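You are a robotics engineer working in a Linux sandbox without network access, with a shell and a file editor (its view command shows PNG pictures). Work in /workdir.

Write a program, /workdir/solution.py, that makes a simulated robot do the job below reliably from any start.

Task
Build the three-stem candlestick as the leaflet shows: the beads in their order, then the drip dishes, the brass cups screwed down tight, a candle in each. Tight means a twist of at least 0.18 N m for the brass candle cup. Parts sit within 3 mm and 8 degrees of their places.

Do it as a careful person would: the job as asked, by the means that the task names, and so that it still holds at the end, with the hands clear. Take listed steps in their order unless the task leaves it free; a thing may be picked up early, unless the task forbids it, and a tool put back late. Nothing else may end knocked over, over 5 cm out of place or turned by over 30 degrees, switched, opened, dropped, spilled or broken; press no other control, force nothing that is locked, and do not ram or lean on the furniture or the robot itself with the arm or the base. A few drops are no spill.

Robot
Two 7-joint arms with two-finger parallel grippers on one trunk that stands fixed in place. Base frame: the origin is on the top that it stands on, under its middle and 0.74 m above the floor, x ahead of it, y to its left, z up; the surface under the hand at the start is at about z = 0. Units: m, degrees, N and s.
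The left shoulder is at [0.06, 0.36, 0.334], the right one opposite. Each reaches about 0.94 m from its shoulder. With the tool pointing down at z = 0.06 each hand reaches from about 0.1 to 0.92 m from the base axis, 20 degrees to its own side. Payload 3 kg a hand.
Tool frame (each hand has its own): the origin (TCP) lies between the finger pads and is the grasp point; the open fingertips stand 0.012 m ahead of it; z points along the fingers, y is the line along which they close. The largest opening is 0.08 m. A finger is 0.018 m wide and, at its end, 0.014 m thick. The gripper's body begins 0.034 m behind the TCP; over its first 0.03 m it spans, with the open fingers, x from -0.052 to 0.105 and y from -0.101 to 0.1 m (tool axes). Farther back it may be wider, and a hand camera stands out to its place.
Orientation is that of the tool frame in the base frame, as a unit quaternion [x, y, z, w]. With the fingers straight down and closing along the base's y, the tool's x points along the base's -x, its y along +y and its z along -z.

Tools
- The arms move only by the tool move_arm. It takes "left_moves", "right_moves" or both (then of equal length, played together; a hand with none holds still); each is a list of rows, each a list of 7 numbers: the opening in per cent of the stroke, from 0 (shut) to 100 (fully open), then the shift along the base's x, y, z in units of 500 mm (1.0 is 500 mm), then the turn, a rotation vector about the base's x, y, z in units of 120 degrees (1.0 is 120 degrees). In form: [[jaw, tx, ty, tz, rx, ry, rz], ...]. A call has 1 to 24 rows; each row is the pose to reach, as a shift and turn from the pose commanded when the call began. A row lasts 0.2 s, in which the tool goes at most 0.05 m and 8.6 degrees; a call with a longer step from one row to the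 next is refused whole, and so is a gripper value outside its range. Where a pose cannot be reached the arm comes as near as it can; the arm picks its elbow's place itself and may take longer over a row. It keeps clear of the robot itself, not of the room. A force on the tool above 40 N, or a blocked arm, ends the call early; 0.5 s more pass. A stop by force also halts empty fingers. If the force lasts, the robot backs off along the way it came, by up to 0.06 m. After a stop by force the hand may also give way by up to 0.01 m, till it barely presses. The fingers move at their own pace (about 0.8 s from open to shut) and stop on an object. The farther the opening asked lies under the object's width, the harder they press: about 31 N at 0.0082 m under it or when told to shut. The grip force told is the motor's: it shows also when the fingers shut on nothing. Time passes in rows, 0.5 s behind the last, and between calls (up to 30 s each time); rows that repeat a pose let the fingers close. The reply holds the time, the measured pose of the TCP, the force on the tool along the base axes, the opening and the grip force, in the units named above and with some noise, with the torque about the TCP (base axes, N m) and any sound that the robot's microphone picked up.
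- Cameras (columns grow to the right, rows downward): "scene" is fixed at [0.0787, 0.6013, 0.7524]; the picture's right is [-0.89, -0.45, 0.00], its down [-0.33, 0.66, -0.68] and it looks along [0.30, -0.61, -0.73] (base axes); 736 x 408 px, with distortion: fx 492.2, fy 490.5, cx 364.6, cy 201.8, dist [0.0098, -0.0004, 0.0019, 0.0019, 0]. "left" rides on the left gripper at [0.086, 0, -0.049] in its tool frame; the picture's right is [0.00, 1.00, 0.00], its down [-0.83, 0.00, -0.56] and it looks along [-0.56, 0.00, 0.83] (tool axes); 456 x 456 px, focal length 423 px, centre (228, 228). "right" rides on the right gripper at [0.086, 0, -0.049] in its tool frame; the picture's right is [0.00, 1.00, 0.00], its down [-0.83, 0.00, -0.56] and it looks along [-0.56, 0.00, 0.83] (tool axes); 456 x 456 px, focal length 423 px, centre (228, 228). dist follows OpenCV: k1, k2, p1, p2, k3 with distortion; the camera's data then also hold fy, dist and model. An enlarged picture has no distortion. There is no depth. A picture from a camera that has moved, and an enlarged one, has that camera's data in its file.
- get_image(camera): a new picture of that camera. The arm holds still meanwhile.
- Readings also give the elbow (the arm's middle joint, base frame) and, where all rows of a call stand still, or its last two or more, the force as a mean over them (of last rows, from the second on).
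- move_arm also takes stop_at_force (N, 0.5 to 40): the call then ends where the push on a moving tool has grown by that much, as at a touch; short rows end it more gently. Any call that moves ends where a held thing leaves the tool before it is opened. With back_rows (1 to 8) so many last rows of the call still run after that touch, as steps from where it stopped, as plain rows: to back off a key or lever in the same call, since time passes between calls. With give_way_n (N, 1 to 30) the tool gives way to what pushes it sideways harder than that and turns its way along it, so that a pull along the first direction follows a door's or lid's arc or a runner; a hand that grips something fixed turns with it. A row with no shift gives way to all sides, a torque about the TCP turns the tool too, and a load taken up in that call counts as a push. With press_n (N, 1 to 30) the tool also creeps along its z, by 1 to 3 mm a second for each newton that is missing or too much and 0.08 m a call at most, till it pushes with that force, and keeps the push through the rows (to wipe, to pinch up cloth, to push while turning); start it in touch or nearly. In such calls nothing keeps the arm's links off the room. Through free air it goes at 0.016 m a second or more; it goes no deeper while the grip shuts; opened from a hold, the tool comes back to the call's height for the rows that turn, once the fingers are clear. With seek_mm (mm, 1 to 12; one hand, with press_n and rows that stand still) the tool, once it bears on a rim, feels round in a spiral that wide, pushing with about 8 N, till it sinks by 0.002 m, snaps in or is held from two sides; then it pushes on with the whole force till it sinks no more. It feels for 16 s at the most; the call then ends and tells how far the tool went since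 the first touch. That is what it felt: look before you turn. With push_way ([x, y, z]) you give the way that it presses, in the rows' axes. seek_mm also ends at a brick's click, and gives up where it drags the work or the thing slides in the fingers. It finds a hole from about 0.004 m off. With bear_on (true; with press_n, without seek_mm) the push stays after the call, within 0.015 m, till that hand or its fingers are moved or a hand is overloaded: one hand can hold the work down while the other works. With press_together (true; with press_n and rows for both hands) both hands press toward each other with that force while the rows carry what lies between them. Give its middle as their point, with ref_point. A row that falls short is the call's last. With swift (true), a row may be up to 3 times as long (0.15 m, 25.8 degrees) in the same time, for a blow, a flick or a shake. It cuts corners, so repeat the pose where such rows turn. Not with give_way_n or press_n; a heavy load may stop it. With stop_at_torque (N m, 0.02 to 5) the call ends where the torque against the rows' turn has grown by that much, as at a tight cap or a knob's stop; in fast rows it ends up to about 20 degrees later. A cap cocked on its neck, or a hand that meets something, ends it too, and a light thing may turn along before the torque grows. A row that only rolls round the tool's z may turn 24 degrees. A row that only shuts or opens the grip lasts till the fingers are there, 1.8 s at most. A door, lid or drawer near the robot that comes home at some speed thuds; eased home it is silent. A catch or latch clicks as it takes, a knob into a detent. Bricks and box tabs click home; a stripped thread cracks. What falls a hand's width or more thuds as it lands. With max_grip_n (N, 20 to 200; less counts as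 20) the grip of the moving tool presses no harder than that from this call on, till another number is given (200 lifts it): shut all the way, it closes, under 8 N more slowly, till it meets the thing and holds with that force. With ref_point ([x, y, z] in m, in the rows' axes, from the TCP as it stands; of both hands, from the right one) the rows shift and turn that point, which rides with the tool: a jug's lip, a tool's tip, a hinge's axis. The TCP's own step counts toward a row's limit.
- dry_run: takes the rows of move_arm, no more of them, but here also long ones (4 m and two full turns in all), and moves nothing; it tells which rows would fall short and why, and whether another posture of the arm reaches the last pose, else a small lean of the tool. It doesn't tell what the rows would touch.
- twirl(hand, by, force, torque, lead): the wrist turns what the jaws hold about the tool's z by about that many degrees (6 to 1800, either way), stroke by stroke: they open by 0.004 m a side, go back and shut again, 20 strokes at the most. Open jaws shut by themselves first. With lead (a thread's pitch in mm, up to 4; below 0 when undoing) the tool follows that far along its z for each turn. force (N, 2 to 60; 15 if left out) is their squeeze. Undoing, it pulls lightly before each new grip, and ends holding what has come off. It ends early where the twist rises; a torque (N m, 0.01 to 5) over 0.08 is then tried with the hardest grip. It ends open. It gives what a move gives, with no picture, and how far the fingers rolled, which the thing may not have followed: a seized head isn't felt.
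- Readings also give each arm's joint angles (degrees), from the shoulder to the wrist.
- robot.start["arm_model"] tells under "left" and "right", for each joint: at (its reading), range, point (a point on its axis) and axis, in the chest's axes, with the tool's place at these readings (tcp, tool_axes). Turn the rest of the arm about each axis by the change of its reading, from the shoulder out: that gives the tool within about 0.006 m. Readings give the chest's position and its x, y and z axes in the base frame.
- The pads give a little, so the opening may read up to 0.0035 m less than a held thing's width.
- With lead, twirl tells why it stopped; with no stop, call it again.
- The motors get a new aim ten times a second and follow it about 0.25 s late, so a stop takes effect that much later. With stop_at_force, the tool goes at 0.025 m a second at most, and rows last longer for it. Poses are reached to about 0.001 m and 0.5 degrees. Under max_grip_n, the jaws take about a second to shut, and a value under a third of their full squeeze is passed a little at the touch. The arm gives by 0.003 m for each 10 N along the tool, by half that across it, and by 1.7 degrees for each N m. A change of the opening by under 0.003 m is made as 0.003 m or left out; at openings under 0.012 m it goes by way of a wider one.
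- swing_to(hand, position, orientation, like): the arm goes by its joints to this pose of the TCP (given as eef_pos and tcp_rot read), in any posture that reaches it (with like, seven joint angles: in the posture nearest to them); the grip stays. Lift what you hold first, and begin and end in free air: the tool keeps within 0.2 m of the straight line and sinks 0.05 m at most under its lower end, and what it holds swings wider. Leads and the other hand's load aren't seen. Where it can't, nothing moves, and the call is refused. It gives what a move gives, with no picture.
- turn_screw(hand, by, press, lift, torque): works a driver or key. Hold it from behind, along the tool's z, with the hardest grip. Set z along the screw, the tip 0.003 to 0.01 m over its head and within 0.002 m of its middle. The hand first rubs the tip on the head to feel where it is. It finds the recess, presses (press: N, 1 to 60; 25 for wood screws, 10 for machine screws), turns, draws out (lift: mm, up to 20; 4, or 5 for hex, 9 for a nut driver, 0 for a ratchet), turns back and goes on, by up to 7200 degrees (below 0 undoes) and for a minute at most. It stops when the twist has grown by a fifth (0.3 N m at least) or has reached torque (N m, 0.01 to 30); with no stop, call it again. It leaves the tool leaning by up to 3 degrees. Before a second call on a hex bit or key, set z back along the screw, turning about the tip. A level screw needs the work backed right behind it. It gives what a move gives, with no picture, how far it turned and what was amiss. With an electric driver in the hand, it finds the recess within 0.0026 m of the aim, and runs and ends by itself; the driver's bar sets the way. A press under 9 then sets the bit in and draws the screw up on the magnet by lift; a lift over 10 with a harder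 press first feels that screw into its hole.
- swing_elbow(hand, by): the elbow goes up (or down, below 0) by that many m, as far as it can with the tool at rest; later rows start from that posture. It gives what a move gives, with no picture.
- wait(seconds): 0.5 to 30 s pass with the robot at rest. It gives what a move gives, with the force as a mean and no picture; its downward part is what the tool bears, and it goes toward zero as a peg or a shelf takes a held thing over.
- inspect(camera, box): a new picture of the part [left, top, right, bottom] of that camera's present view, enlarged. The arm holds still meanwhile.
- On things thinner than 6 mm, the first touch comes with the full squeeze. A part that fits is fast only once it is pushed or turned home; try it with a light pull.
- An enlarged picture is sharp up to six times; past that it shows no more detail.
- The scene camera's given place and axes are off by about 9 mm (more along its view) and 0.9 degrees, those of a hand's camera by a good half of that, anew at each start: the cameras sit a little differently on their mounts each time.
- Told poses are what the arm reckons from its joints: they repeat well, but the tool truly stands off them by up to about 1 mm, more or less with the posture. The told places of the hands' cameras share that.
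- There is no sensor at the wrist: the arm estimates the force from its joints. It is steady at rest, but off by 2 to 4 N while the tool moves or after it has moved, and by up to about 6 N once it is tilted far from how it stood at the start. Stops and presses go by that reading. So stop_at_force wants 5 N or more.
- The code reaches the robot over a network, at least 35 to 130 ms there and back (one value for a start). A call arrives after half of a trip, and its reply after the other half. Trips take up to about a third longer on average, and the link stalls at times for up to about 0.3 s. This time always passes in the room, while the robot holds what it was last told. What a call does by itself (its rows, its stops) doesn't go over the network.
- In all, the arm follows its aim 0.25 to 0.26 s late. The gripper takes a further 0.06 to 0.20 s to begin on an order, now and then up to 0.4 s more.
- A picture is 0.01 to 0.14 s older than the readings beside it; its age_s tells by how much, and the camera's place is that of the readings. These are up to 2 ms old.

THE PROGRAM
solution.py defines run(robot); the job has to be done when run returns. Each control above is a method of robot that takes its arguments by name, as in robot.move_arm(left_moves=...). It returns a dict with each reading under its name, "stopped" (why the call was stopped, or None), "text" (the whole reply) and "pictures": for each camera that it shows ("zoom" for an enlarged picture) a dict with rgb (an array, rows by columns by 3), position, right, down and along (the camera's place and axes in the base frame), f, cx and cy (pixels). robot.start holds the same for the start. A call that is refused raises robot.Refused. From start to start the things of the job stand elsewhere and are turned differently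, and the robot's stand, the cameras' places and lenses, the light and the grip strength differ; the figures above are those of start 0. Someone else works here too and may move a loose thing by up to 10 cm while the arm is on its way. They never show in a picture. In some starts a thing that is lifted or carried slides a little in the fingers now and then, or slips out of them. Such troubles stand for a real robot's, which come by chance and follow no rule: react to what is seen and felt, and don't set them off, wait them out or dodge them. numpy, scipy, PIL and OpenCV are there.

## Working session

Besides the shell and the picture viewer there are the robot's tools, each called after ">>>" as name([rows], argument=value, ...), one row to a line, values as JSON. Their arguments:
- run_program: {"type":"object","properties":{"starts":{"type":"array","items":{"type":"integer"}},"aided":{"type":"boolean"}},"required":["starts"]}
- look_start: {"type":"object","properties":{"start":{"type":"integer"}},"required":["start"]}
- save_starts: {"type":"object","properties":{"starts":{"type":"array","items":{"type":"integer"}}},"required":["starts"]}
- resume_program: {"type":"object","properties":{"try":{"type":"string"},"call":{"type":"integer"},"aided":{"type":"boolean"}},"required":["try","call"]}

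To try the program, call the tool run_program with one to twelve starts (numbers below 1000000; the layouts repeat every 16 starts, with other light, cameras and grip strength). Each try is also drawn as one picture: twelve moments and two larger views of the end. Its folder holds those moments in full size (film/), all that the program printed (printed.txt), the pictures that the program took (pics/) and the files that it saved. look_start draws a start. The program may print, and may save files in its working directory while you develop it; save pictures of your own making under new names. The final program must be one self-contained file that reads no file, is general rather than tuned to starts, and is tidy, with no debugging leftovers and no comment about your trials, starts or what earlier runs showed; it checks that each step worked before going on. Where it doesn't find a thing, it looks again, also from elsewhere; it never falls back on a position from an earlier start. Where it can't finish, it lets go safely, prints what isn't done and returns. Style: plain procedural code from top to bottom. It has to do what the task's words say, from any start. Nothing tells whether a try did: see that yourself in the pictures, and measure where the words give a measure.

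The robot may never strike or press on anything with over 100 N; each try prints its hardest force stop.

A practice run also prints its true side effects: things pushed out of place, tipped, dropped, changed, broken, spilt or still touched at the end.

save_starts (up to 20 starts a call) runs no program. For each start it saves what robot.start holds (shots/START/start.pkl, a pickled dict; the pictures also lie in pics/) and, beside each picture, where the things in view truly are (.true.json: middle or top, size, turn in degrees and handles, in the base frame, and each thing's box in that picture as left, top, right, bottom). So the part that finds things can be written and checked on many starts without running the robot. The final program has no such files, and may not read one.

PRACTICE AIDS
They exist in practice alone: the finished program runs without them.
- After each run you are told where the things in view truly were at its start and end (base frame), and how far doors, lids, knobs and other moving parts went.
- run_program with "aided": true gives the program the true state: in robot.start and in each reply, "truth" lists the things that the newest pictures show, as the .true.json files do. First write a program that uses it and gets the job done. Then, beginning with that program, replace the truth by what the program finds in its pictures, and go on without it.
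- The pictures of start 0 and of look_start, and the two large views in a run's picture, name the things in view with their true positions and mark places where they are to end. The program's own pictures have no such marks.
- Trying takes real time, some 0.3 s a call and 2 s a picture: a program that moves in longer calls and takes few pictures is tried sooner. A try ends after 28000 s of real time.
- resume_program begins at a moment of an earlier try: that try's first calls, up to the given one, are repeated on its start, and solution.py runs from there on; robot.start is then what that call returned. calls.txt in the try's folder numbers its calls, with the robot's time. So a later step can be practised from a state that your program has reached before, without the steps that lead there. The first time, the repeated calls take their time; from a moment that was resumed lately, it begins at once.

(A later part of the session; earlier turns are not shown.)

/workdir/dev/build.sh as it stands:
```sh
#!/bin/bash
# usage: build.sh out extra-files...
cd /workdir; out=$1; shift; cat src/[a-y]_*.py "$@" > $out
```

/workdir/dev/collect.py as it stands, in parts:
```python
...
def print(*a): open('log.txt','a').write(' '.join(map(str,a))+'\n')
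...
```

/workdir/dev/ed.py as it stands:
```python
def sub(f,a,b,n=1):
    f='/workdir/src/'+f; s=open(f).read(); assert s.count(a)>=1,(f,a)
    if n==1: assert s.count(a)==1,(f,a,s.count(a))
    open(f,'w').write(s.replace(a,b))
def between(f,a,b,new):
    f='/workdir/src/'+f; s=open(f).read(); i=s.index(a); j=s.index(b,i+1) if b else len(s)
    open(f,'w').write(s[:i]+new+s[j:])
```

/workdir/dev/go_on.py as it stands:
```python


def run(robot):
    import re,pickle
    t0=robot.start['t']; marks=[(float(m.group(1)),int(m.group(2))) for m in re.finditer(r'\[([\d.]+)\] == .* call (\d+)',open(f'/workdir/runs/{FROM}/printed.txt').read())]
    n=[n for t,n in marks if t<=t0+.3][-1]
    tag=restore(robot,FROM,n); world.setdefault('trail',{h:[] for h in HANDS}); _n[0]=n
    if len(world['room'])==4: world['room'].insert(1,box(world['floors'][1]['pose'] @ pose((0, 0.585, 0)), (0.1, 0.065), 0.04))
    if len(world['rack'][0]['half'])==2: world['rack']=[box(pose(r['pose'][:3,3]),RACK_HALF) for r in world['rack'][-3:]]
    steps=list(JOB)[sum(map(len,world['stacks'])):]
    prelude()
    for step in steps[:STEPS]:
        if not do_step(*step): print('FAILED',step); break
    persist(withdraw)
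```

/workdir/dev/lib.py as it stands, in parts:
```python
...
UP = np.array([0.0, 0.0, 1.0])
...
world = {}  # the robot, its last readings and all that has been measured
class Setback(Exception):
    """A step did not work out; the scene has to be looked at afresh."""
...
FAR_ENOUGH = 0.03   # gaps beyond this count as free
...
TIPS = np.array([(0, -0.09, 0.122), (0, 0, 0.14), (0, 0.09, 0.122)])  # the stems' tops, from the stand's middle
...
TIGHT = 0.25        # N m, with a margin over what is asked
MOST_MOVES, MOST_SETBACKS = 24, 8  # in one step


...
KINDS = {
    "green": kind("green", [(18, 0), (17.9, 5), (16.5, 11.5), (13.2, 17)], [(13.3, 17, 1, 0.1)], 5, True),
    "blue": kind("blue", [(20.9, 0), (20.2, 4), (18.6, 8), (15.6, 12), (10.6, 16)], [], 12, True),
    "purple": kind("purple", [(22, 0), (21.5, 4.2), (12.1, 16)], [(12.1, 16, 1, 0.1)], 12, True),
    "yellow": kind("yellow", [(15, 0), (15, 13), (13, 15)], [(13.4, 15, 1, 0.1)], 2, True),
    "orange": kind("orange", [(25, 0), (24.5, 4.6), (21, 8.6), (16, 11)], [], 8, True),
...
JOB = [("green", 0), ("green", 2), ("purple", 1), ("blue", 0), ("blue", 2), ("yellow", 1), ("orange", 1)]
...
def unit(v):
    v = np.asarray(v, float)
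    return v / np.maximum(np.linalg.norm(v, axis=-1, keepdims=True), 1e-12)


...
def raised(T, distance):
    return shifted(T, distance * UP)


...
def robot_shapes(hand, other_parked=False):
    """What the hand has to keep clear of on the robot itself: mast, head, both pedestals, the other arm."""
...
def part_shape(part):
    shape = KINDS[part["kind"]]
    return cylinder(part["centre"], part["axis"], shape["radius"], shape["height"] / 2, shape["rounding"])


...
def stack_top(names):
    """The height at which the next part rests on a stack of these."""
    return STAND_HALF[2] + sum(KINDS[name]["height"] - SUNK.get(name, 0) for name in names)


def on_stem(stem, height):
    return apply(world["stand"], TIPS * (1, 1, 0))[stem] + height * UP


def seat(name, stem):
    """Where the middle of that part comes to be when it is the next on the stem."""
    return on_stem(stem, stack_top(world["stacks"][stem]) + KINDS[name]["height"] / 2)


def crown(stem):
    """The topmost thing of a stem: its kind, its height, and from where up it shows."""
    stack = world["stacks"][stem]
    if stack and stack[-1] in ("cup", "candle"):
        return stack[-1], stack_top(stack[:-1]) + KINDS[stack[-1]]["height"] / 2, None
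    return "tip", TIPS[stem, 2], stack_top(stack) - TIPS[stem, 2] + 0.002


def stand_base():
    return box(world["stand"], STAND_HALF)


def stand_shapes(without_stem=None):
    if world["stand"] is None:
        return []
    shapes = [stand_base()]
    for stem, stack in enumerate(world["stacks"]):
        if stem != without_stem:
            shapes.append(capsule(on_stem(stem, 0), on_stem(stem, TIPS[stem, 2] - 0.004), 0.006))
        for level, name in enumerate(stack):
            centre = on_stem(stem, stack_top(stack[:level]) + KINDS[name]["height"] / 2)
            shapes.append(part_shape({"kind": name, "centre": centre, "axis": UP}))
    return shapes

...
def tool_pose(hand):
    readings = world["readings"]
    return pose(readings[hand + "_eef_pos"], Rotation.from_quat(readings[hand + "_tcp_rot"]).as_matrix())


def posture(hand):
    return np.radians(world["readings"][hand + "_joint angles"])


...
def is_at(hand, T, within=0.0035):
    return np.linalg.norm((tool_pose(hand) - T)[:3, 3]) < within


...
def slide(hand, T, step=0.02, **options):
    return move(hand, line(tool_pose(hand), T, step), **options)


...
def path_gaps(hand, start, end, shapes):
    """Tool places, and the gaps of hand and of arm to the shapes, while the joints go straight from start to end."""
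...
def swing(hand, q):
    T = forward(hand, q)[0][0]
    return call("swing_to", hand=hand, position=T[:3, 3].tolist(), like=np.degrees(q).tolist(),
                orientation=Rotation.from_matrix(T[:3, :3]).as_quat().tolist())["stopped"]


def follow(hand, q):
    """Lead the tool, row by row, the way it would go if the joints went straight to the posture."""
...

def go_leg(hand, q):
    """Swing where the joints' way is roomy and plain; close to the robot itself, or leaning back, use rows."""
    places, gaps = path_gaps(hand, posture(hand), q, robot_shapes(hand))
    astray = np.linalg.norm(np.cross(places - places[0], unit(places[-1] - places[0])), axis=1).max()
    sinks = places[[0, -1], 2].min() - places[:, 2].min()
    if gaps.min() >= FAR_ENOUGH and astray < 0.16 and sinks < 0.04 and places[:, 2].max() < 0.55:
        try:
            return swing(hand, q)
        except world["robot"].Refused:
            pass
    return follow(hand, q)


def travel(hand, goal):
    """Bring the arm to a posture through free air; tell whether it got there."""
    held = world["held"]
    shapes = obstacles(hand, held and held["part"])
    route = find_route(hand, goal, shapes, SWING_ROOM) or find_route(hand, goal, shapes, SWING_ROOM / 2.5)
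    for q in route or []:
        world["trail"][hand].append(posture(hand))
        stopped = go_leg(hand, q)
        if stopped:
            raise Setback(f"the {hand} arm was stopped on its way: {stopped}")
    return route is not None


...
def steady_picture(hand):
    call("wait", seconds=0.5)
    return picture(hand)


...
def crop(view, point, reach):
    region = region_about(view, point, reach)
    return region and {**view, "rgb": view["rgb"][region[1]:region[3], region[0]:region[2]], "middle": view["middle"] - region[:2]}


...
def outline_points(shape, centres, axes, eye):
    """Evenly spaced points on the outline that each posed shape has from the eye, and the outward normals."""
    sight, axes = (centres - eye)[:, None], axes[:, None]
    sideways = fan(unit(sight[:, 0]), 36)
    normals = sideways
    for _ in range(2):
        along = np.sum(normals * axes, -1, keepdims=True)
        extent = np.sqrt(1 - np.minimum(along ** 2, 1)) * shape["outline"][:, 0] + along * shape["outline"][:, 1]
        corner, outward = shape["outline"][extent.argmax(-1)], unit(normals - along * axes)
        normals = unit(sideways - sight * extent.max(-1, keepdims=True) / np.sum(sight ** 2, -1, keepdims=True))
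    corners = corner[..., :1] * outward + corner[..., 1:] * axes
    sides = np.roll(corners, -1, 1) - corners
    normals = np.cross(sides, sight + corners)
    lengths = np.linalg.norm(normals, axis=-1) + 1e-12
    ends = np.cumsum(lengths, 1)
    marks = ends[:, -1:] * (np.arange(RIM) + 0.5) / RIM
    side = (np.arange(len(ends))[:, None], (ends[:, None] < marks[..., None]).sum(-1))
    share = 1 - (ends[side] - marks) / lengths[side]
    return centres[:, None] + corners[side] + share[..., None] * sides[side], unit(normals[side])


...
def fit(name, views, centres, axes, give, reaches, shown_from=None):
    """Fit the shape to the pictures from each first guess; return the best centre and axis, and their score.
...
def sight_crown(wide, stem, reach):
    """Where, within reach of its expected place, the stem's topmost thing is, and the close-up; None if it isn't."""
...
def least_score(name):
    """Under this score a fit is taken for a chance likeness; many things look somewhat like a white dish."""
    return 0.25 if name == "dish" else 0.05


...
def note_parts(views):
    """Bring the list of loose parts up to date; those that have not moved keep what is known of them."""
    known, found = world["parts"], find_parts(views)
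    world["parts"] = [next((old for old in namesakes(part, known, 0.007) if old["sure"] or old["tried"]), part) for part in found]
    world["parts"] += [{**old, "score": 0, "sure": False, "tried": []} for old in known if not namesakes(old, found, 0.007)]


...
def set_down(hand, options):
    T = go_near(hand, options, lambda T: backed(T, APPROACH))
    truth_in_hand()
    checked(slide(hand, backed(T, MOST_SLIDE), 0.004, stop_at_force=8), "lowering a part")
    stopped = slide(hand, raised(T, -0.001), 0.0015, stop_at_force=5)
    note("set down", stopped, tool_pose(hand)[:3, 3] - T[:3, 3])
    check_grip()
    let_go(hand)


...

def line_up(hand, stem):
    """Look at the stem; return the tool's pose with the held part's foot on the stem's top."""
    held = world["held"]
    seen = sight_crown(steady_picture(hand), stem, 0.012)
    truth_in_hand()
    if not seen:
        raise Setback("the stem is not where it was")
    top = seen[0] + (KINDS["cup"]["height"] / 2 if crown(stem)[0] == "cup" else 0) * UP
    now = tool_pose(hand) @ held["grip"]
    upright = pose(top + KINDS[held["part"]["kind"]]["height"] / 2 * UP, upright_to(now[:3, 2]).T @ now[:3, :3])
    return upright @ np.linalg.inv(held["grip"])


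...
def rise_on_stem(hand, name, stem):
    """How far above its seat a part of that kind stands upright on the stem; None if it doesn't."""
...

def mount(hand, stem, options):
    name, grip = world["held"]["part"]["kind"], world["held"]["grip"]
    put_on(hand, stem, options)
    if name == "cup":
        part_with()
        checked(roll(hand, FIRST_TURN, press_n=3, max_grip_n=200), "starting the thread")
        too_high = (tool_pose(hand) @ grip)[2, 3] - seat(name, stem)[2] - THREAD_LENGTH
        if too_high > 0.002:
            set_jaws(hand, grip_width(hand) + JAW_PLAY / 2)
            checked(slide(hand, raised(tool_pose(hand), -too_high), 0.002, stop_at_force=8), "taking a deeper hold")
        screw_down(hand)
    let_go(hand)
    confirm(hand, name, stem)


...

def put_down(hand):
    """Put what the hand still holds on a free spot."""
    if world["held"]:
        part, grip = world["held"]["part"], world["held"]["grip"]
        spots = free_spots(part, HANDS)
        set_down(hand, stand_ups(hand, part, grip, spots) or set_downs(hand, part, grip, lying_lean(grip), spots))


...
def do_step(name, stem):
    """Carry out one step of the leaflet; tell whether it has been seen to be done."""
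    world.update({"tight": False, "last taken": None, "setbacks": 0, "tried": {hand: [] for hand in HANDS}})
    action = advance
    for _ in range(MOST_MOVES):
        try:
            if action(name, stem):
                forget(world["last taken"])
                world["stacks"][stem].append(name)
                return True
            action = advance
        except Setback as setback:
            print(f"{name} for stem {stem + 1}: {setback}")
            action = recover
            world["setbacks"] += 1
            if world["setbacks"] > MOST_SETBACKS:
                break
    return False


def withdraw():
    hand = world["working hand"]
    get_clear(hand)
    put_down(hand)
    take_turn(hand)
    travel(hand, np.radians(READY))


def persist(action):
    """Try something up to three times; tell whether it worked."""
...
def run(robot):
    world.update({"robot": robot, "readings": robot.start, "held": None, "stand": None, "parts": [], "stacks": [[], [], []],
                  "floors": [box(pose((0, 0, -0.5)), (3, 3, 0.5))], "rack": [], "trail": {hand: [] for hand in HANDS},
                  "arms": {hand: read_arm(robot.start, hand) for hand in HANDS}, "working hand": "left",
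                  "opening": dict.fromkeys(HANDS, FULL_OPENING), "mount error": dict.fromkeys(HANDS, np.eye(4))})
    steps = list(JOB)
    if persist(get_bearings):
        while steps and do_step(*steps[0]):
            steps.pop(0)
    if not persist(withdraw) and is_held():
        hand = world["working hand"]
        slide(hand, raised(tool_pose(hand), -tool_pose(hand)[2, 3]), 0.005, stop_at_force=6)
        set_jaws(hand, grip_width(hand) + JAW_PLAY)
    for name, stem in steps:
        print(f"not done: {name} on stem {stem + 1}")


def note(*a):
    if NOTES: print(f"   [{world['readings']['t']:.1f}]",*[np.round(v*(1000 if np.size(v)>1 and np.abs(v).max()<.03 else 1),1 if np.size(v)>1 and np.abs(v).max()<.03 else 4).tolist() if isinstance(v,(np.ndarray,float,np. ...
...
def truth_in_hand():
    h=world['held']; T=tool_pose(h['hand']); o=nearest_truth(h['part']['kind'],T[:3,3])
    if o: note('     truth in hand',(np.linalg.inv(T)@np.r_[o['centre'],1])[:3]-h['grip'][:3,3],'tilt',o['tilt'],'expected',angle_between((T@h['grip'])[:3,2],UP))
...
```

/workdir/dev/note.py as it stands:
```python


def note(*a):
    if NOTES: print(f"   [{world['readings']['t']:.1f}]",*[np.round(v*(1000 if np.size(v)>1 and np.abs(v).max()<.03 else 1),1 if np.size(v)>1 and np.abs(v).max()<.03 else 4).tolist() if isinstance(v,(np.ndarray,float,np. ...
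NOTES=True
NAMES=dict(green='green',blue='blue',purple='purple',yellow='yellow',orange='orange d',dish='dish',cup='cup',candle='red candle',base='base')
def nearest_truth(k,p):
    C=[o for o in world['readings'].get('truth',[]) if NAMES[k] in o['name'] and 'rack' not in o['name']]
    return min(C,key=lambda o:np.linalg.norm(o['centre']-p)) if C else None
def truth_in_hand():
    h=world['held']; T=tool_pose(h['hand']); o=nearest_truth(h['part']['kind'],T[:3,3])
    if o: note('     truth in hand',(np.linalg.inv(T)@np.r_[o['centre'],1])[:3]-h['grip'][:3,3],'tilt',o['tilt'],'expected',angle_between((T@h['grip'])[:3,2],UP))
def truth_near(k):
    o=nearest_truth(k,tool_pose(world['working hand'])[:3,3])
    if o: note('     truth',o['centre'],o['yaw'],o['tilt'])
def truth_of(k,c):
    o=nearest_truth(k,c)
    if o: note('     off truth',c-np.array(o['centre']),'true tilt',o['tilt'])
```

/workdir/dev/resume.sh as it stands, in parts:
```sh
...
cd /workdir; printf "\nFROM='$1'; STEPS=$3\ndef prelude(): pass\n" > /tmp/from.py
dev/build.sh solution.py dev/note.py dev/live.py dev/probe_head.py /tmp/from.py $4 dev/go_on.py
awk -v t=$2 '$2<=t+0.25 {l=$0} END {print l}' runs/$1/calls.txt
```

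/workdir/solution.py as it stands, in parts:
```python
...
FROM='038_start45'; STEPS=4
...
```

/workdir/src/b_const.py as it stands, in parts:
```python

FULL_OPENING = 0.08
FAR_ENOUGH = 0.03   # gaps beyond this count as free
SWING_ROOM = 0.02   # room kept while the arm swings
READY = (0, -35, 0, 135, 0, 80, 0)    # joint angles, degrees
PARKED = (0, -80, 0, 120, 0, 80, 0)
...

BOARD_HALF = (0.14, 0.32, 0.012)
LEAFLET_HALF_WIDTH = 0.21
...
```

```bash
cd /workdir && python3 - <<'E'
exec(open('dev/ed.py').read())
between('d_stand.py','def seat(','def stand_base','''def seat(name, stem):
    """Where the middle of that part is to be on the stem."""
    names = [other for other, its_stem in JOB if its_stem == stem]
    return on_stem(stem, stack_top(names[:names.index(name)]) + KINDS[name]["height"] / 2)


def steps_left():
    return [(name, stem) for name, stem in JOB if name not in world["stacks"][stem]]


def crown(stem):
    """The topmost thing of a stem: its kind, its height, and from where up it shows."""
    stack = world["stacks"][stem]
    if stack and stack[-1] in ("cup", "candle"):
        return stack[-1], seat(stack[-1], stem)[2], None
    return "tip", TIPS[stem, 2], stack_top(stack) - TIPS[stem, 2] + 0.002


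''')
sub('d_stand.py','''        for level, name in enumerate(stack):
            centre = on_stem(stem, stack_top(stack[:level]) + KINDS[name]["height"] / 2)
            shapes.append(part_shape({"kind": name, "centre": centre, "axis": UP}))
''','''        shapes += [part_shape({"kind": name, "centre": seat(name, stem), "axis": UP}) for name in stack]
''')
between('e_move.py','def go_leg(','def travel(','''def is_plain(places):
    """Whether a tool's way keeps near enough to the straight line for a swing."""
    astray = np.linalg.norm(np.cross(places - places[0], unit(places[-1] - places[0])), axis=1).max()
    return astray < 0.16 and places[[0, -1], 2].min() - places[:, 2].min() < 0.04


def go_leg(hand, q):
    """Swing over the roomy stretch of the joints' way; close to the robot itself, or leaning back, use rows."""
    places, gaps = path_gaps(hand, posture(hand), q, robot_shapes(hand))
    way, roomy = np.linspace(posture(hand), q, len(places)), gaps.min(1) >= FAR_ENOUGH
    first = roomy.argmax()
    last = first + np.append(roomy[first:], False).argmin() - 1
    if last - first > len(way) / 5 and places[:, 2].max() < 0.55 and is_plain(places[first:last + 1]):
        try:
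            stopped = (first > 0 and follow(hand, way[first])) or swing(hand, way[last])
            if stopped or last == len(way) - 1:
                return stopped
        except world["robot"].Refused:
            pass
    return follow(hand, q)


''')
sub('k_act.py','''    stopped = slide(hand, raised(T, -0.001), 0.0015, stop_at_force=5)
    note("set down", stopped, tool_pose(hand)[:3, 3] - T[:3, 3])
''','''    for _ in range(2):
        stopped = slide(hand, raised(T, -0.001), 0.0015, stop_at_force=5)
        note("set down", stopped, tool_pose(hand)[:3, 3] - T[:3, 3])
        if not stopped or is_at(hand, T):
            break
''')
sub('k_act.py','''def line_up(hand, stem):
    """Look at the stem; return the tool's pose with the held part's foot on the stem's top."""
    held = world["held"]
    seen = sight_crown(steady_picture(hand), stem, 0.012)
    truth_in_hand()
    if not seen:
        raise Setback("the stem is not where it was")
''','''def shows_dish(wide, stem):
    view = crop(wide, seat("dish", stem), 0.045)
    return view and fit("dish", [view], seat("dish", stem), UP, (0.008, 0.008, 0.002, 0.02), (8, 4, 2, 1.2))[2] > least_score("dish")


def line_up(hand, stem):
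    """Look at the stem; return the tool's pose with the held part's foot on the stem's top."""
    held, wide = world["held"], steady_picture(hand)
    seen = sight_crown(wide, stem, 0.012)
    truth_in_hand()
    if not seen or (held["part"]["kind"] == "cup" and not shows_dish(wide, stem)):
        raise Setback("the stem is not as it was left")
''')
sub('k_act.py','''def mount(hand''','''def review(hand, stem):
    """Dishes and candles sit loosely; if one is no longer on top of its stem, its step is due again."""
    stack = world["stacks"][stem]
    if stack and stack[-1] in ("dish", "candle") and rise_on_stem(hand, stack[-1], stem) is None:
        print(f"the {stack.pop()} has come off stem {stem + 1}")


def mount(hand''')
sub('l_job.py','''        put_down(hand)
        note_parts(''','''        put_down(hand)
        review(hand, stem)
        note_parts(''')
sub('l_job.py','''    """Carry out one step of the leaflet; tell whether it has been seen to be done."""''','''    """Work on a step of the leaflet until it is done, or an earlier one is due again; tell whether it came to that."""''')
sub('l_job.py','''                world["stacks"][stem].append(name)
                return True
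''','''                world["stacks"][stem].append(name)
            if steps_left()[:1] != [(name, stem)]:
                return True
''')
sub('l_job.py','''def withdraw():''','''def look_over():
    for stem in range(3):
        review(world["working hand"], stem)


def build():
    for _ in range(len(JOB) + MOST_REPEATS):
        if not steps_left():
            persist(look_over)
        if not steps_left() or not do_step(*steps_left()[0]):
            return


def withdraw():''')
sub('l_job.py','''    steps = list(JOB)
    if persist(get_bearings):
        while steps and do_step(*steps[0]):
            steps.pop(0)
''','''    if persist(get_bearings):
        build()
''')
sub('l_job.py','for name, stem in steps:','for name, stem in steps_left():')
f='b_kinds.py' if 'MOST_MOVES' in open('src/b_kinds.py').read() else 'b_const.py'
sub(f,"MOST_MOVES, MOST_SETBACKS = 24, 8  # in one step","MOST_MOVES, MOST_SETBACKS = 24, 8  # in one step\nMOST_REPEATS = 8    # of steps that have come undone")
E
dev/build.sh dev/lib.py dev/note.py; dev/build.sh solution.py dev/note.py dev/live.py; python3 -c "import solution"; cat dev/brief.sh
```

```text
#!/bin/bash
for r in "$@"; do echo "#### $r"; grep -v "^   \[" runs/$r/printed.txt | cut -c1-170 | uniq -c; grep "SOUND" runs/$r/printed.txt | head; done
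```

```bash
cd /workdir && cat dev/show.sh && python3 - <<'E'
s=open('dev/note.py').read()
s=s.replace("for v in a],flush=True)","for v in a],file=open('notes.txt','a'))")
open('dev/note.py','w').write(s)
s=open('dev/live.py').read()
s+='''
_print=print
def print(*a,**k):
    _print(*a,**k)
    if 'file' not in k: _print(f"[{world['readings']['t']:.1f}] ***",*a,file=open('notes.txt','a'))
'''
open('dev/live.py','w').write(s)
s=open('dev/go_on.py').read()
s=s.replace("open(f'/workdir/runs/{FROM}/printed.txt').read()","''.join(open(f).read() for f in __import__('glob').glob(f'/workdir/runs/{FROM}/[pn][ro]*.txt'))")
s=s.replace("""    steps=list(JOB)[sum(map(len,world['stacks'])):]
""","").replace("""    for step in steps[:STEPS]:
        if not do_step(*step): print('FAILED',step); break
""","""    for _ in range(STEPS):
        if not steps_left(): persist(look_over)
        if not steps_left(): break
        if not do_step(*steps_left()[0]): print('FAILED'); break
""")
open('dev/go_on.py','w').write(s)
E
sed -i 's/printed.txt/notes.txt/g' dev/show.sh dev/brief.sh
cat > dev/verdict.py <<'E'
# per run: setbacks, sounds, largest forces
import sys,re,ast,numpy as np
for r in sys.argv[1:]:
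    r=r.split('/')[-1]; N=open(f'/workdir/runs/{r}/notes.txt').read().split('\n')
    print('##',r,'moves',sum('== advance' in l for l in N),'recovers',sum('== recover' in l for l in N),'last',N[-2][:14])
    for l in N:
        if '***' in l or 'SOUND' in l or 'fall short' in l: print('  ',l.strip()[:200])
    for l in open(f'/workdir/runs/{r}/moves.txt'):
        m=re.match(r'(\d+) (\S+) (\S+) (\w+) (\[.*?\]) (\[.*?\]) (\S+) (\[.*?\]) (.*)',l)
        if np.linalg.norm(ast.literal_eval(m.group(8)))>13 or not re.match('None|.*changed by as much|.*torque asked|.*it sank',m.group(9)): print('   F',l[:260].strip())
E
dev/build.sh solution.py dev/note.py dev/live.py; python3 -c "import solution"
```

```text
#!/bin/bash
# show.sh run from_t to_t
awk -v a=${2:-0} -v b=${3:-99999} '{ if (match($0,/^   \[[0-9.]+\]/)) t=substr($0,5,RLENGTH-5)+0; if (t>=a && t<=b) print }' runs/$1/printed.txt | grep -v "candidate\|crown\| end " | sed 's/the commanded pose.*got//; s/the force on the tool changed by as much as was asked/FORCE/' | cut -c1-200
```

>>> run_program(starts=[49,50,52,53,54,55,57,60,62,63], aided=true)

```text
start 49: the program ran to its end; ended at 1811 s after 1145 calls; force stops 0; side effects: none; picture: runs/041_start49/film.png
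truly, at the start (base frame, m): green barrel bead middle [0.438, 0.246, 0.029], turned 26.0 degrees; blue round bead middle [0.483, -0.094, 0.028], turned -102.0 degrees; drip dish middle [0.222, 0.067, 0.02], turned -174.0 degrees; purple spindle bead middle [0.392, 0.132, 0.028], turned -95.0 degrees; yellow drum bead middle [0.352, -0.355, 0.027], turned 81.0 degrees; orange disc bead middle [0.375, 0.22, 0.023], turned -90.0 degrees; drip dish middle [0.27, -0.05, 0.02], turned -90.0 degrees; green barrel bead middle [0.376, -0.243, 0.029], turned 7.0 degrees; blue round bead middle [0.485, 0.054, 0.028], turned -79.0 degrees; drip dish middle [0.217, -0.157, 0.02], turned 162.0 degrees; red candle middle [0.28, -0.225, 0.053], turned -90.0 degrees; red candle middle [0.28, -0.275, 0.053], turned -90.0 degrees; red candle middle [0.28, -0.325, 0.053], turned -90.0 degrees; brass candle cup middle [0.171, 0.13, 0.014], turned 68.0 degrees; brass candle cup middle [0.281, 0.195, 0.026], turned -138.0 degrees; brass candle cup middle [0.23, 0.202, 0.026], turned 178.0 degrees
truly, at the end (base frame, m): green barrel bead middle [0.385, 0.04, 0.059], turned -24.0 degrees; blue round bead middle [0.384, -0.14, 0.092], turned -62.0 degrees; drip dish middle [0.385, 0.041, 0.116], turned 128.0 degrees; purple spindle bead middle [0.384, -0.049, 0.058], turned -155.0 degrees; yellow drum bead middle [0.384, -0.05, 0.089], turned 160.0 degrees; orange disc bead middle [0.384, -0.05, 0.115], turned 79.0 degrees; drip dish middle [0.384, -0.14, 0.116], turned 160.0 degrees; green barrel bead middle [0.385, -0.14, 0.059], turned -3.0 degrees; blue round bead middle [0.385, 0.041, 0.092], turned -10.0 degrees; drip dish middle [0.384, -0.05, 0.134], turned -178.0 degrees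; red candle middle [0.384, -0.139, 0.169], turned -130.0 degrees; red candle middle [0.384, 0.04, 0.169], turned -120.0 degrees; red candle middle [0.385, -0.05, 0.187], turned -90.0 degrees; brass candle cup middle [0.384, -0.14, 0.131], turned -38.0 degrees; brass candle cup middle [0.385, 0.04, 0.131], turned 94.0 degrees; brass candle cup middle [0.385, -0.05, 0.149], turned -126.0 degrees
purple for stem 2: the left arm was stopped on its way: stopped (left hand): the held thing left the tool; the commanded pose is now the measured one
purple for stem 2: the right arm was stopped on its way: stopped (right hand): the held thing left the tool; the commanded pose is now the measured one
dish for stem 3: stopped while lifting a part: stopped in row 4 (right hand): the held thing left the tool; the commanded pose is now the measured one
cup for stem 1: stopped while lifting a part: stopped in row 5 (right hand): the held thing left the tool; the commanded pose is now the measured one

start 50: the program ran to its end; ended at 8 s after 3 calls; force stops 0; side effects: none; picture: runs/041_start50/film.png
truly, at the start (base frame, m): green barrel bead middle [0.485, 0.258, 0.029], turned 21.0 degrees; blue round bead middle [0.483, -0.131, 0.028], turned -158.0 degrees; drip dish middle [0.217, 0.094, 0.02], turned 36.0 degrees; purple spindle bead middle [0.385, 0.178, 0.028], turned -118.0 degrees; yellow drum bead middle [0.415, -0.313, 0.027], turned -163.0 degrees; orange disc bead middle [0.374, 0.31, 0.023], turned -173.0 degrees; drip dish middle [0.236, 0.0, 0.02], turned -113.0 degrees; green barrel bead middle [0.518, -0.024, 0.018], turned 90.0 degrees; blue round bead middle [0.527, 0.164, 0.02], turned -55.0 degrees; drip dish middle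 [0.172, -0.174, 0.008], turned 127.0 degrees; red candle middle [0.28, -0.175, 0.053], turned -90.0 degrees; red candle middle [0.28, -0.225, 0.053], turned -90.0 degrees; red candle middle [0.28, -0.275, 0.053], turned -90.0 degrees; brass candle cup middle [0.313, 0.147, 0.026], turned 32.0 degrees; brass candle cup middle [0.314, 0.356, 0.017], turned 92.0 degrees; brass candle cup middle [0.227, 0.288, 0.026], turned -6.0 degrees
truly, at the end (base frame, m): green barrel bead middle [0.485, 0.258, 0.029], turned 21.0 degrees; blue round bead middle [0.483, -0.131, 0.028], turned -158.0 degrees; drip dish middle [0.217, 0.094, 0.02], turned 36.0 degrees; purple spindle bead middle [0.385, 0.178, 0.028], turned -118.0 degrees; yellow drum bead middle [0.415, -0.313, 0.027], turned -163.0 degrees; orange disc bead middle [0.374, 0.31, 0.023], turned -173.0 degrees; drip dish middle [0.236, 0.0, 0.02], turned -113.0 degrees; green barrel bead middle [0.518, -0.024, 0.018], turned 90.0 degrees; blue round bead middle [0.527, 0.164, 0.02], turned -55.0 degrees; drip dish middle [0.172, -0.174, 0.008], turned 127.0 degrees; red candle middle [0.28, -0.175, 0.053], turned -90.0 degrees; red candle middle [0.28, -0.225, 0.053], turned -90.0 degrees; red candle middle [0.28, -0.275, 0.053], turned -90.0 degrees; brass candle cup middle [0.313, 0.147, 0.026], turned 32.0 degrees; brass candle cup middle [0.314, 0.356, 0.017], turned 92.0 degrees; brass candle cup middle [0.227, 0.288, 0.026], turned -6.0 degrees
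the right arm found no way
the right arm found no way
the right arm found no way
the right arm found no way
the right arm found no way
the right arm found no way
not done: green on stem 1
not done: green on stem 3
not done: purple on stem 2
not done: blue on stem 1
not done: blue on stem 3
not done: yellow on stem 2
not done: orange on stem 2
not done: dish on stem 1
not done: dish on stem 3
not done: dish on stem 2
not done: cup on stem 1
not done: cup on stem 3
not done: cup on stem 2
not done: candle on stem 1
not done: candle on stem 3
not done: candle on stem 2

start 52: the program ran to its end; ended at 1477 s after 902 calls; force stops 0; side effects: none; picture: runs/041_start52/film.png
truly, at the start (base frame, m): green barrel bead middle [0.49, 0.263, 0.029], turned 140.0 degrees; blue round bead middle [0.411, -0.227, 0.028], turned -78.0 degrees; drip dish middle [0.225, -0.019, 0.02], turned 131.0 degrees; purple spindle bead middle [0.466, 0.001, 0.028], turned 169.0 degrees; yellow drum bead middle [0.348, -0.338, 0.027], turned -5.0 degrees; orange disc bead middle [0.375, 0.22, 0.023], turned -90.0 degrees; drip dish middle [0.226, -0.102, 0.02], turned 76.0 degrees; green barrel bead middle [0.462, 0.072, 0.029], turned -5.0 degrees; blue round bead middle [0.467, -0.125, 0.028], turned -16.0 degrees; drip dish middle [0.193, -0.251, 0.011], turned -69.0 degrees; red candle middle [0.28, -0.225, 0.053], turned -90.0 degrees; red candle middle [0.28, -0.275, 0.053], turned -90.0 degrees; red candle middle [0.28, -0.325, 0.053], turned -90.0 degrees; brass candle cup middle [0.228, 0.062, 0.026], turned -5.0 degrees; brass candle cup middle [0.221, 0.15, 0.026], turned -3.0 degrees; brass candle cup middle [0.188, 0.255, 0.014], turned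 104.0 degrees
truly, at the end (base frame, m): green barrel bead middle [0.384, 0.04, 0.059], turned 110.0 degrees; blue round bead middle [0.383, 0.039, 0.092], turned 172.0 degrees; drip dish middle [0.384, 0.04, 0.116], turned 141.0 degrees; purple spindle bead middle [0.384, -0.051, 0.058], turned -130.0 degrees; yellow drum bead middle [0.384, -0.049, 0.089], turned 126.0 degrees; orange disc bead middle [0.384, -0.051, 0.115], turned -59.0 degrees; drip dish middle [0.384, -0.14, 0.116], turned 156.0 degrees; green barrel bead middle [0.384, -0.14, 0.059], turned 75.0 degrees; blue round bead middle [0.384, -0.139, 0.092], turned 144.0 degrees; drip dish middle [0.384, -0.05, 0.134], turned -83.0 degrees; red candle middle [0.384, -0.14, 0.169], turned -60.0 degrees; red candle middle [0.383, 0.04, 0.169], turned -160.0 degrees; red candle middle [0.384, -0.05, 0.187], turned -150.0 degrees; brass candle cup middle [0.384, -0.14, 0.131], turned -108.0 degrees; brass candle cup middle [0.383, 0.04, 0.131], turned 123.0 degrees; brass candle cup middle [0.384, -0.05, 0.149], turned 43.0 degrees

start 53: the program ran to its end; ended at 1538 s after 906 calls; force stops 0; side effects: none; picture: runs/041_start53/film.png
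truly, at the start (base frame, m): green barrel bead middle [0.45, 0.22, 0.029], turned -90.0 degrees; blue round bead middle [0.414, -0.227, 0.028], turned 9.0 degrees; drip dish middle [0.207, 0.137, 0.016], turned -64.0 degrees; purple spindle bead middle [0.348, 0.138, 0.028], turned 23.0 degrees; yellow drum bead middle [0.534, -0.366, 0.015], turned -86.0 degrees; orange disc bead middle [0.375, 0.22, 0.023], turned -90.0 degrees; drip dish middle [0.188, -0.218, 0.008], turned 129.0 degrees; green barrel bead middle [0.481, -0.134, 0.029], turned 65.0 degrees; blue round bead middle [0.487, 0.13, 0.028], turned -123.0 degrees; drip dish middle [0.268, -0.035, 0.02], turned -111.0 degrees; red candle middle [0.28, -0.225, 0.053], turned -90.0 degrees; red candle middle [0.28, -0.275, 0.053], turned -90.0 degrees; red candle middle [0.28, -0.325, 0.053], turned -90.0 degrees; brass candle cup middle [0.176, 0.066, 0.017], turned 169.0 degrees; brass candle cup middle [0.188, 0.34, 0.014], turned -68.0 degrees; brass candle cup middle [0.232, 0.222, 0.026], turned 82.0 degrees
truly, at the end (base frame, m): green barrel bead middle [0.384, 0.04, 0.059], turned -70.0 degrees; blue round bead middle [0.384, -0.14, 0.092], turned -171.0 degrees; drip dish middle [0.385, -0.051, 0.134], turned 60.0 degrees; purple spindle bead middle [0.384, -0.049, 0.058], turned 43.0 degrees; yellow drum bead middle [0.384, -0.051, 0.089], turned -117.0 degrees; orange disc bead middle [0.385, -0.051, 0.115], turned -70.0 degrees; drip dish middle [0.385, 0.04, 0.116], turned 68.0 degrees; green barrel bead middle [0.384, -0.14, 0.059], turned -176.0 degrees; blue round bead middle [0.384, 0.04, 0.092], turned 7.0 degrees; drip dish middle [0.383, -0.14, 0.116], turned -131.0 degrees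; red candle middle [0.383, -0.14, 0.169], turned -61.0 degrees; red candle middle [0.384, 0.04, 0.169], turned -130.0 degrees; red candle middle [0.384, -0.05, 0.187], turned -80.0 degrees; brass candle cup middle [0.384, -0.14, 0.131], turned 171.0 degrees; brass candle cup middle [0.384, -0.05, 0.149], turned -24.0 degrees; brass candle cup middle [0.385, 0.04, 0.131], turned -93.0 degrees

start 54: the program ran to its end; ended at 1481 s after 903 calls; force stops 0; side effects: none; picture: runs/041_start54/film.png
truly, at the start (base frame, m): green barrel bead middle [0.479, 0.252, 0.029], turned 103.0 degrees; blue round bead middle [0.399, -0.221, 0.028], turned 125.0 degrees; drip dish middle [0.206, 0.013, 0.016], turned -42.0 degrees; purple spindle bead middle [0.375, 0.14, 0.028], turned -90.0 degrees; yellow drum bead middle [0.416, -0.316, 0.027], turned -171.0 degrees; orange disc bead middle [0.402, 0.216, 0.023], turned -66.0 degrees; drip dish middle [0.246, -0.102, 0.02], turned 38.0 degrees; green barrel bead middle [0.476, -0.147, 0.029], turned -93.0 degrees; blue round bead middle [0.476, 0.139, 0.028], turned -126.0 degrees; drip dish middle [0.181, -0.216, 0.008], turned 84.0 degrees; red candle middle [0.28, -0.225, 0.053], turned -90.0 degrees; red candle middle [0.28, -0.275, 0.053], turned -90.0 degrees; red candle middle [0.28, -0.325, 0.053], turned -90.0 degrees; brass candle cup middle [0.232, 0.114, 0.026], turned 144.0 degrees; brass candle cup middle [0.319, 0.182, 0.026], turned -157.0 degrees; brass candle cup middle [0.234, 0.246, 0.026], turned 4.0 degrees
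truly, at the end (base frame, m): green barrel bead middle [0.384, 0.04, 0.059], turned 93.0 degrees; drip dish middle [0.384, -0.05, 0.134], turned -138.0 degrees; purple spindle bead middle [0.384, -0.051, 0.058], turned -160.0 degrees; yellow drum bead middle [0.384, -0.05, 0.089], turned 109.0 degrees; orange disc bead middle [0.384, -0.05, 0.115], turned -66.0 degrees; drip dish middle [0.384, -0.14, 0.116], turned 58.0 degrees; green barrel bead middle [0.384, -0.141, 0.059], turned 176.0 degrees; blue round bead middle [0.385, 0.04, 0.092], turned -126.0 degrees; drip dish middle [0.385, 0.04, 0.116], turned -76.0 degrees; red candle middle [0.383, -0.14, 0.169], turned -100.0 degrees; red candle middle [0.384, 0.039, 0.169], turned -141.0 degrees; red candle middle [0.384, -0.05, 0.187], turned -150.0 degrees; brass candle cup middle [0.384, 0.04, 0.131], turned -79.0 degrees; brass candle cup middle [0.383, -0.14, 0.131], turned 55.0 degrees; brass candle cup middle [0.384, -0.05, 0.149], turned -103.0 degrees

start 55: the program ran to its end; ended at 1835 s after 1034 calls; force stops 0; side effects: none; picture: runs/041_start55/film.png
truly, at the start (base frame, m): green barrel bead middle [0.431, 0.295, 0.029], turned -178.0 degrees; blue round bead middle [0.391, -0.202, 0.028], turned 101.0 degrees; drip dish middle [0.167, 0.031, 0.02], turned 55.0 degrees; purple spindle bead middle [0.46, 0.158, 0.019], turned 20.0 degrees; yellow drum bead middle [0.33, -0.288, 0.027], turned -94.0 degrees; orange disc bead middle [0.316, 0.225, 0.023], turned -19.0 degrees; drip dish middle [0.136, 0.15, 0.008], turned 1.0 degrees; green barrel bead middle [0.438, 0.015, 0.029], turned -61.0 degrees; blue round bead middle [0.44, 0.084, 0.028], turned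 36.0 degrees; drip dish middle [0.153, -0.111, 0.015], turned -68.0 degrees; red candle middle [0.23, -0.175, 0.053], turned -90.0 degrees; red candle middle [0.23, -0.225, 0.053], turned -90.0 degrees; red candle middle [0.23, -0.275, 0.053], turned -90.0 degrees; brass candle cup middle [0.242, -0.008, 0.026], turned 8.0 degrees; brass candle cup middle [0.095, 0.201, 0.014], turned 10.0 degrees; brass candle cup middle [0.243, 0.279, 0.026], turned -15.0 degrees
truly, at the end (base frame, m): green barrel bead middle [0.334, 0.09, 0.059], turned 62.0 degrees; blue round bead middle [0.334, -0.09, 0.092], turned 91.0 degrees; drip dish middle [0.335, -0.09, 0.116], turned -78.0 degrees; purple spindle bead middle [0.334, 0.0, 0.058], turned 132.0 degrees; yellow drum bead middle [0.334, 0.0, 0.089], turned -114.0 degrees; orange disc bead middle [0.333, 0.0, 0.115], turned -150.0 degrees; drip dish middle [0.334, 0.09, 0.116], turned -140.0 degrees; green barrel bead middle [0.335, -0.09, 0.059], turned -60.0 degrees; blue round bead middle [0.334, 0.09, 0.092], turned -14.0 degrees; drip dish middle [0.333, 0.001, 0.134], turned 27.0 degrees; red candle middle [0.334, -0.09, 0.169], turned -61.0 degrees; red candle middle [0.334, 0.09, 0.169], turned -91.0 degrees; red candle middle [0.334, 0.0, 0.187], turned -50.0 degrees; brass candle cup middle [0.334, -0.09, 0.131], turned -67.0 degrees; brass candle cup middle [0.334, 0.0, 0.149], turned 179.0 degrees; brass candle cup middle [0.334, 0.09, 0.131], turned -93.0 degrees
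dish for stem 2: stopped while lifting a part: stopped in row 4 (left hand): the held thing left the tool; the commanded pose is now the measured one

start 57: the program ran to its end; ended at 1474 s after 884 calls; force stops 0; side effects: none; picture: runs/041_start57/film.png
truly, at the start (base frame, m): green barrel bead middle [0.56, 0.254, 0.017], turned 179.0 degrees; blue round bead middle [0.359, -0.261, 0.028], turned -163.0 degrees; drip dish middle [0.217, -0.179, 0.02], turned -76.0 degrees; purple spindle bead middle [0.375, 0.14, 0.028], turned -90.0 degrees; yellow drum bead middle [0.487, -0.295, 0.027], turned -114.0 degrees; orange disc bead middle [0.375, 0.22, 0.023], turned -90.0 degrees; drip dish middle [0.175, 0.125, 0.008], turned 11.0 degrees; green barrel bead middle [0.475, -0.079, 0.029], turned -76.0 degrees; blue round bead middle [0.482, 0.084, 0.028], turned -154.0 degrees; drip dish middle [0.279, -0.073, 0.02], turned -103.0 degrees; red candle middle [0.28, -0.225, 0.053], turned -90.0 degrees; red candle middle [0.28, -0.275, 0.053], turned -90.0 degrees; red candle middle [0.28, -0.325, 0.053], turned -90.0 degrees; brass candle cup middle [0.27, 0.062, 0.026], turned -63.0 degrees; brass candle cup middle [0.326, 0.295, 0.014], turned -37.0 degrees; brass candle cup middle [0.311, 0.228, 0.026], turned 3.0 degrees
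truly, at the end (base frame, m): green barrel bead middle [0.386, 0.04, 0.059], turned 169.0 degrees; blue round bead middle [0.385, -0.14, 0.092], turned -154.0 degrees; drip dish middle [0.385, -0.051, 0.134], turned -56.0 degrees; purple spindle bead middle [0.385, -0.05, 0.058], turned 130.0 degrees; yellow drum bead middle [0.385, -0.05, 0.089], turned -164.0 degrees; orange disc bead middle [0.385, -0.05, 0.115], turned 70.0 degrees; drip dish middle [0.385, 0.04, 0.116], turned 11.0 degrees; green barrel bead middle [0.385, -0.14, 0.059], turned 124.0 degrees; blue round bead middle [0.386, 0.039, 0.092], turned -44.0 degrees; drip dish middle [0.385, -0.14, 0.116], turned 127.0 degrees; red candle middle [0.385, -0.14, 0.169], turned -150.0 degrees; red candle middle [0.385, 0.04, 0.169], turned 21.0 degrees; red candle middle [0.385, -0.05, 0.187], turned -80.0 degrees; brass candle cup middle [0.384, -0.14, 0.131], turned 76.0 degrees; brass candle cup middle [0.385, -0.05, 0.149], turned -10.0 degrees; brass candle cup middle [0.385, 0.04, 0.131], turned 164.0 degrees

start 60: the program crashed; ended at 8 s after 5 calls; force stops 0; side effects: none; picture: runs/041_start60/film.png
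truly, at the start (base frame, m): green barrel bead middle [0.442, 0.259, 0.029], turned -62.0 degrees; blue round bead middle [0.48, -0.108, 0.028], turned -116.0 degrees; drip dish middle [0.262, -0.144, 0.02], turned -155.0 degrees; purple spindle bead middle [0.375, 0.14, 0.028], turned -90.0 degrees; yellow drum bead middle [0.347, -0.321, 0.027], turned -9.0 degrees; orange disc bead middle [0.354, 0.207, 0.023], turned -96.0 degrees; drip dish middle [0.223, -0.047, 0.02], turned -172.0 degrees; green barrel bead middle [0.466, 0.03, 0.029], turned -3.0 degrees; blue round bead middle [0.487, 0.135, 0.028], turned -62.0 degrees; drip dish middle [0.197, -0.254, 0.013], turned 76.0 degrees; red candle middle [0.28, -0.225, 0.053], turned -90.0 degrees; red candle middle [0.28, -0.275, 0.053], turned -90.0 degrees; red candle middle [0.28, -0.325, 0.053], turned -90.0 degrees; brass candle cup middle [0.244, 0.079, 0.026], turned -111.0 degrees; brass candle cup middle [0.321, 0.266, 0.026], turned -60.0 degrees; candlestick leaflet middle [0.632, -0.126, 0.133], turned -92.0 degrees
truly, at the end (base frame, m): green barrel bead middle [0.442, 0.259, 0.029], turned -62.0 degrees; blue round bead middle [0.48, -0.108, 0.028], turned -116.0 degrees; drip dish middle [0.262, -0.144, 0.02], turned -155.0 degrees; purple spindle bead middle [0.375, 0.14, 0.028], turned -90.0 degrees; yellow drum bead middle [0.347, -0.321, 0.027], turned -9.0 degrees; orange disc bead middle [0.354, 0.207, 0.023], turned -96.0 degrees; drip dish middle [0.223, -0.047, 0.02], turned -172.0 degrees; green barrel bead middle [0.466, 0.03, 0.029], turned -3.0 degrees; blue round bead middle [0.487, 0.135, 0.028], turned -62.0 degrees; drip dish middle [0.197, -0.254, 0.013], turned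 76.0 degrees; red candle middle [0.28, -0.225, 0.053], turned -90.0 degrees; red candle middle [0.28, -0.275, 0.053], turned -90.0 degrees; red candle middle [0.28, -0.325, 0.053], turned -90.0 degrees; brass candle cup middle [0.244, 0.079, 0.026], turned -111.0 degrees; brass candle cup middle [0.188, 0.162, 0.014], turned 174.0 degrees; brass candle cup middle [0.321, 0.266, 0.026], turned -60.0 degrees
Traceback (most recent call last):
  File "solution.py", line 1920, in run
    if persist(get_bearings):
       ~~~~~~~^^^^^^^^^^^^^^
  File "solution.py", line 1908, in persist
    action()
    ~~~~~~^^
  File "solution.py", line 1756, in get_bearings
    locate_stand("left")
    ~~~~~~~~~~~~^^^^^^^^
  File "solution.py", line 913, in locate_stand
    wide = look_at(hand, middle + (*shift, 0), 0.45, from_above)
  File "solution.py", line 703, in look_at
    return steady_picture(hand)
  File "solution.py", line 632, in steady_picture
    return picture(hand)
  File "solution.py", line 622, in picture
    reply = call("inspect", camera=hand, box=region) if region else call("get_image", camera=hand)
                                                                    ~~~~^^^^^^^^^^^^^^^^^^^^^^^^^^
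  File "solution.py", line 1963, in call
    if r['t']>60 and c[2]<.07 or any(n==o['name'] for n,_ in _seen) and not any(k in o['name'] for k in('bead','dish','cup','red candle')): note('NEWPOS',_n[0],o['name'],o['centre'],o['yaw'],o.get('tilt'))
       ~^^^^^
KeyError: 't'

start 62: the program crashed; ended at 8 s after 5 calls; force stops 0; side effects: none; picture: runs/041_start62/film.png
truly, at the start (base frame, m): green barrel bead middle [0.556, 0.228, 0.017], turned -51.0 degrees; blue round bead middle [0.362, -0.173, 0.028], turned -179.0 degrees; drip dish middle [0.245, 0.075, 0.02], turned -162.0 degrees; purple spindle bead middle [0.481, 0.006, 0.028], turned 162.0 degrees; yellow drum bead middle [0.523, -0.357, 0.015], turned 87.0 degrees; orange disc bead middle [0.351, 0.259, 0.023], turned 28.0 degrees; drip dish middle [0.289, -0.038, 0.02], turned -126.0 degrees; green barrel bead middle [0.474, -0.147, 0.029], turned 75.0 degrees; blue round bead middle [0.449, 0.168, 0.028], turned -179.0 degrees; red candle middle [0.28, -0.175, 0.053], turned -90.0 degrees; red candle middle [0.28, -0.225, 0.053], turned -90.0 degrees; red candle middle [0.28, -0.275, 0.053], turned -90.0 degrees; brass candle cup middle [0.3, 0.153, 0.026], turned 4.0 degrees; brass candle cup middle [0.239, 0.313, 0.026], turned -84.0 degrees; candlestick leaflet middle [0.635, -0.009, 0.133], turned -90.0 degrees; candlestick base middle [0.385, 0.0, 0.076], turned -90.0 degrees
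truly, at the end (base frame, m): green barrel bead middle [0.556, 0.228, 0.017], turned -51.0 degrees; blue round bead middle [0.362, -0.173, 0.028], turned -179.0 degrees; drip dish middle [0.245, 0.075, 0.02], turned -162.0 degrees; purple spindle bead middle [0.481, 0.006, 0.028], turned 162.0 degrees; yellow drum bead middle [0.523, -0.357, 0.015], turned 87.0 degrees; orange disc bead middle [0.351, 0.259, 0.023], turned 28.0 degrees; drip dish middle [0.289, -0.038, 0.02], turned -126.0 degrees; green barrel bead middle [0.474, -0.147, 0.029], turned 75.0 degrees; blue round bead middle [0.449, 0.168, 0.028], turned -179.0 degrees; drip dish middle [0.204, -0.12, 0.015], turned -165.0 degrees; red candle middle [0.28, -0.175, 0.053], turned -90.0 degrees; red candle middle [0.28, -0.225, 0.053], turned -90.0 degrees; red candle middle [0.28, -0.275, 0.053], turned -90.0 degrees; brass candle cup middle [0.3, 0.153, 0.026], turned 4.0 degrees; brass candle cup middle [0.229, 0.2, 0.026], turned 11.0 degrees; brass candle cup middle [0.239, 0.313, 0.026], turned -84.0 degrees
Traceback (most recent call last):
  File "solution.py", line 1920, in run
    if persist(get_bearings):
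       ~~~~~~~^^^^^^^^^^^^^^
  File "solution.py", line 1908, in persist
    action()
    ~~~~~~^^
  File "solution.py", line 1756, in get_bearings
    locate_stand("left")
    ~~~~~~~~~~~~^^^^^^^^
  File "solution.py", line 913, in locate_stand
    wide = look_at(hand, middle + (*shift, 0), 0.45, from_above)
  File "solution.py", line 703, in look_at
    return steady_picture(hand)
  File "solution.py", line 632, in steady_picture
    return picture(hand)
  File "solution.py", line 622, in picture
    reply = call("inspect", camera=hand, box=region) if region else call("get_image", camera=hand)
                                                                    ~~~~^^^^^^^^^^^^^^^^^^^^^^^^^^
  File "solution.py", line 1963, in call
    if r['t']>60 and c[2]<.07 or any(n==o['name'] for n,_ in _seen) and not any(k in o['name'] for k in('bead','dish','cup','red candle')): note('NEWPOS',_n[0],o['name'],o['centre'],o['yaw'],o.get('tilt'))
       ~^^^^^
KeyError: 't'

start 63: the program ran to its end; ended at 1705 s after 1024 calls; force stops 0; side effects: none; picture: runs/041_start63/film.png
truly, at the start (base frame, m): green barrel bead middle [0.449, 0.369, 0.029], turned 109.0 degrees; blue round bead middle [0.463, -0.083, 0.028], turned -85.0 degrees; drip dish middle [0.234, 0.202, 0.02], turned 110.0 degrees; purple spindle bead middle [0.354, 0.239, 0.028], turned 168.0 degrees; yellow drum bead middle [0.363, -0.25, 0.027], turned 174.0 degrees; orange disc bead middle [0.375, 0.32, 0.023], turned -90.0 degrees; drip dish middle [0.243, 0.059, 0.02], turned 42.0 degrees; green barrel bead middle [0.491, 0.034, 0.029], turned -71.0 degrees; blue round bead middle [0.441, 0.217, 0.028], turned -160.0 degrees; drip dish middle [0.188, -0.129, 0.008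], turned -132.0 degrees; red candle middle [0.28, -0.125, 0.053], turned -90.0 degrees; red candle middle [0.28, -0.175, 0.053], turned -90.0 degrees; red candle middle [0.28, -0.225, 0.053], turned -90.0 degrees; brass candle cup middle [0.269, -0.021, 0.026], turned -148.0 degrees; brass candle cup middle [0.25, 0.277, 0.026], turned -155.0 degrees; brass candle cup middle [0.258, 0.36, 0.026], turned -168.0 degrees
truly, at the end (base frame, m): green barrel bead middle [0.385, 0.14, 0.059], turned 41.0 degrees; drip dish middle [0.385, 0.14, 0.116], turned 101.0 degrees; purple spindle bead middle [0.382, 0.051, 0.058], turned -173.0 degrees; yellow drum bead middle [0.383, 0.051, 0.089], turned 173.0 degrees; orange disc bead middle [0.383, 0.05, 0.115], turned -31.0 degrees; drip dish middle [0.38, -0.039, 0.116], turned 53.0 degrees; green barrel bead middle [0.381, -0.04, 0.059], turned 128.0 degrees; blue round bead middle [0.385, 0.14, 0.092], turned -171.0 degrees; drip dish middle [0.383, 0.05, 0.134], turned 77.0 degrees; red candle middle [0.381, -0.04, 0.169], turned -131.0 degrees; red candle middle [0.384, 0.14, 0.169], turned -160.0 degrees; red candle middle [0.383, 0.051, 0.187], turned -176.0 degrees; brass candle cup middle [0.381, -0.04, 0.131], turned -39.0 degrees; brass candle cup middle [0.384, 0.14, 0.131], turned -51.0 degrees; brass candle cup middle [0.383, 0.05, 0.149], turned 166.0 degrees
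the board or the leaflet is not to be seen
blue for stem 1: the blue part is not where it was
dish for stem 1: stopped while lifting a part: stopped in row 4 (right hand): the held thing left the tool; the commanded pose is now the measured one
candle for stem 2: the part has left the fingers
```

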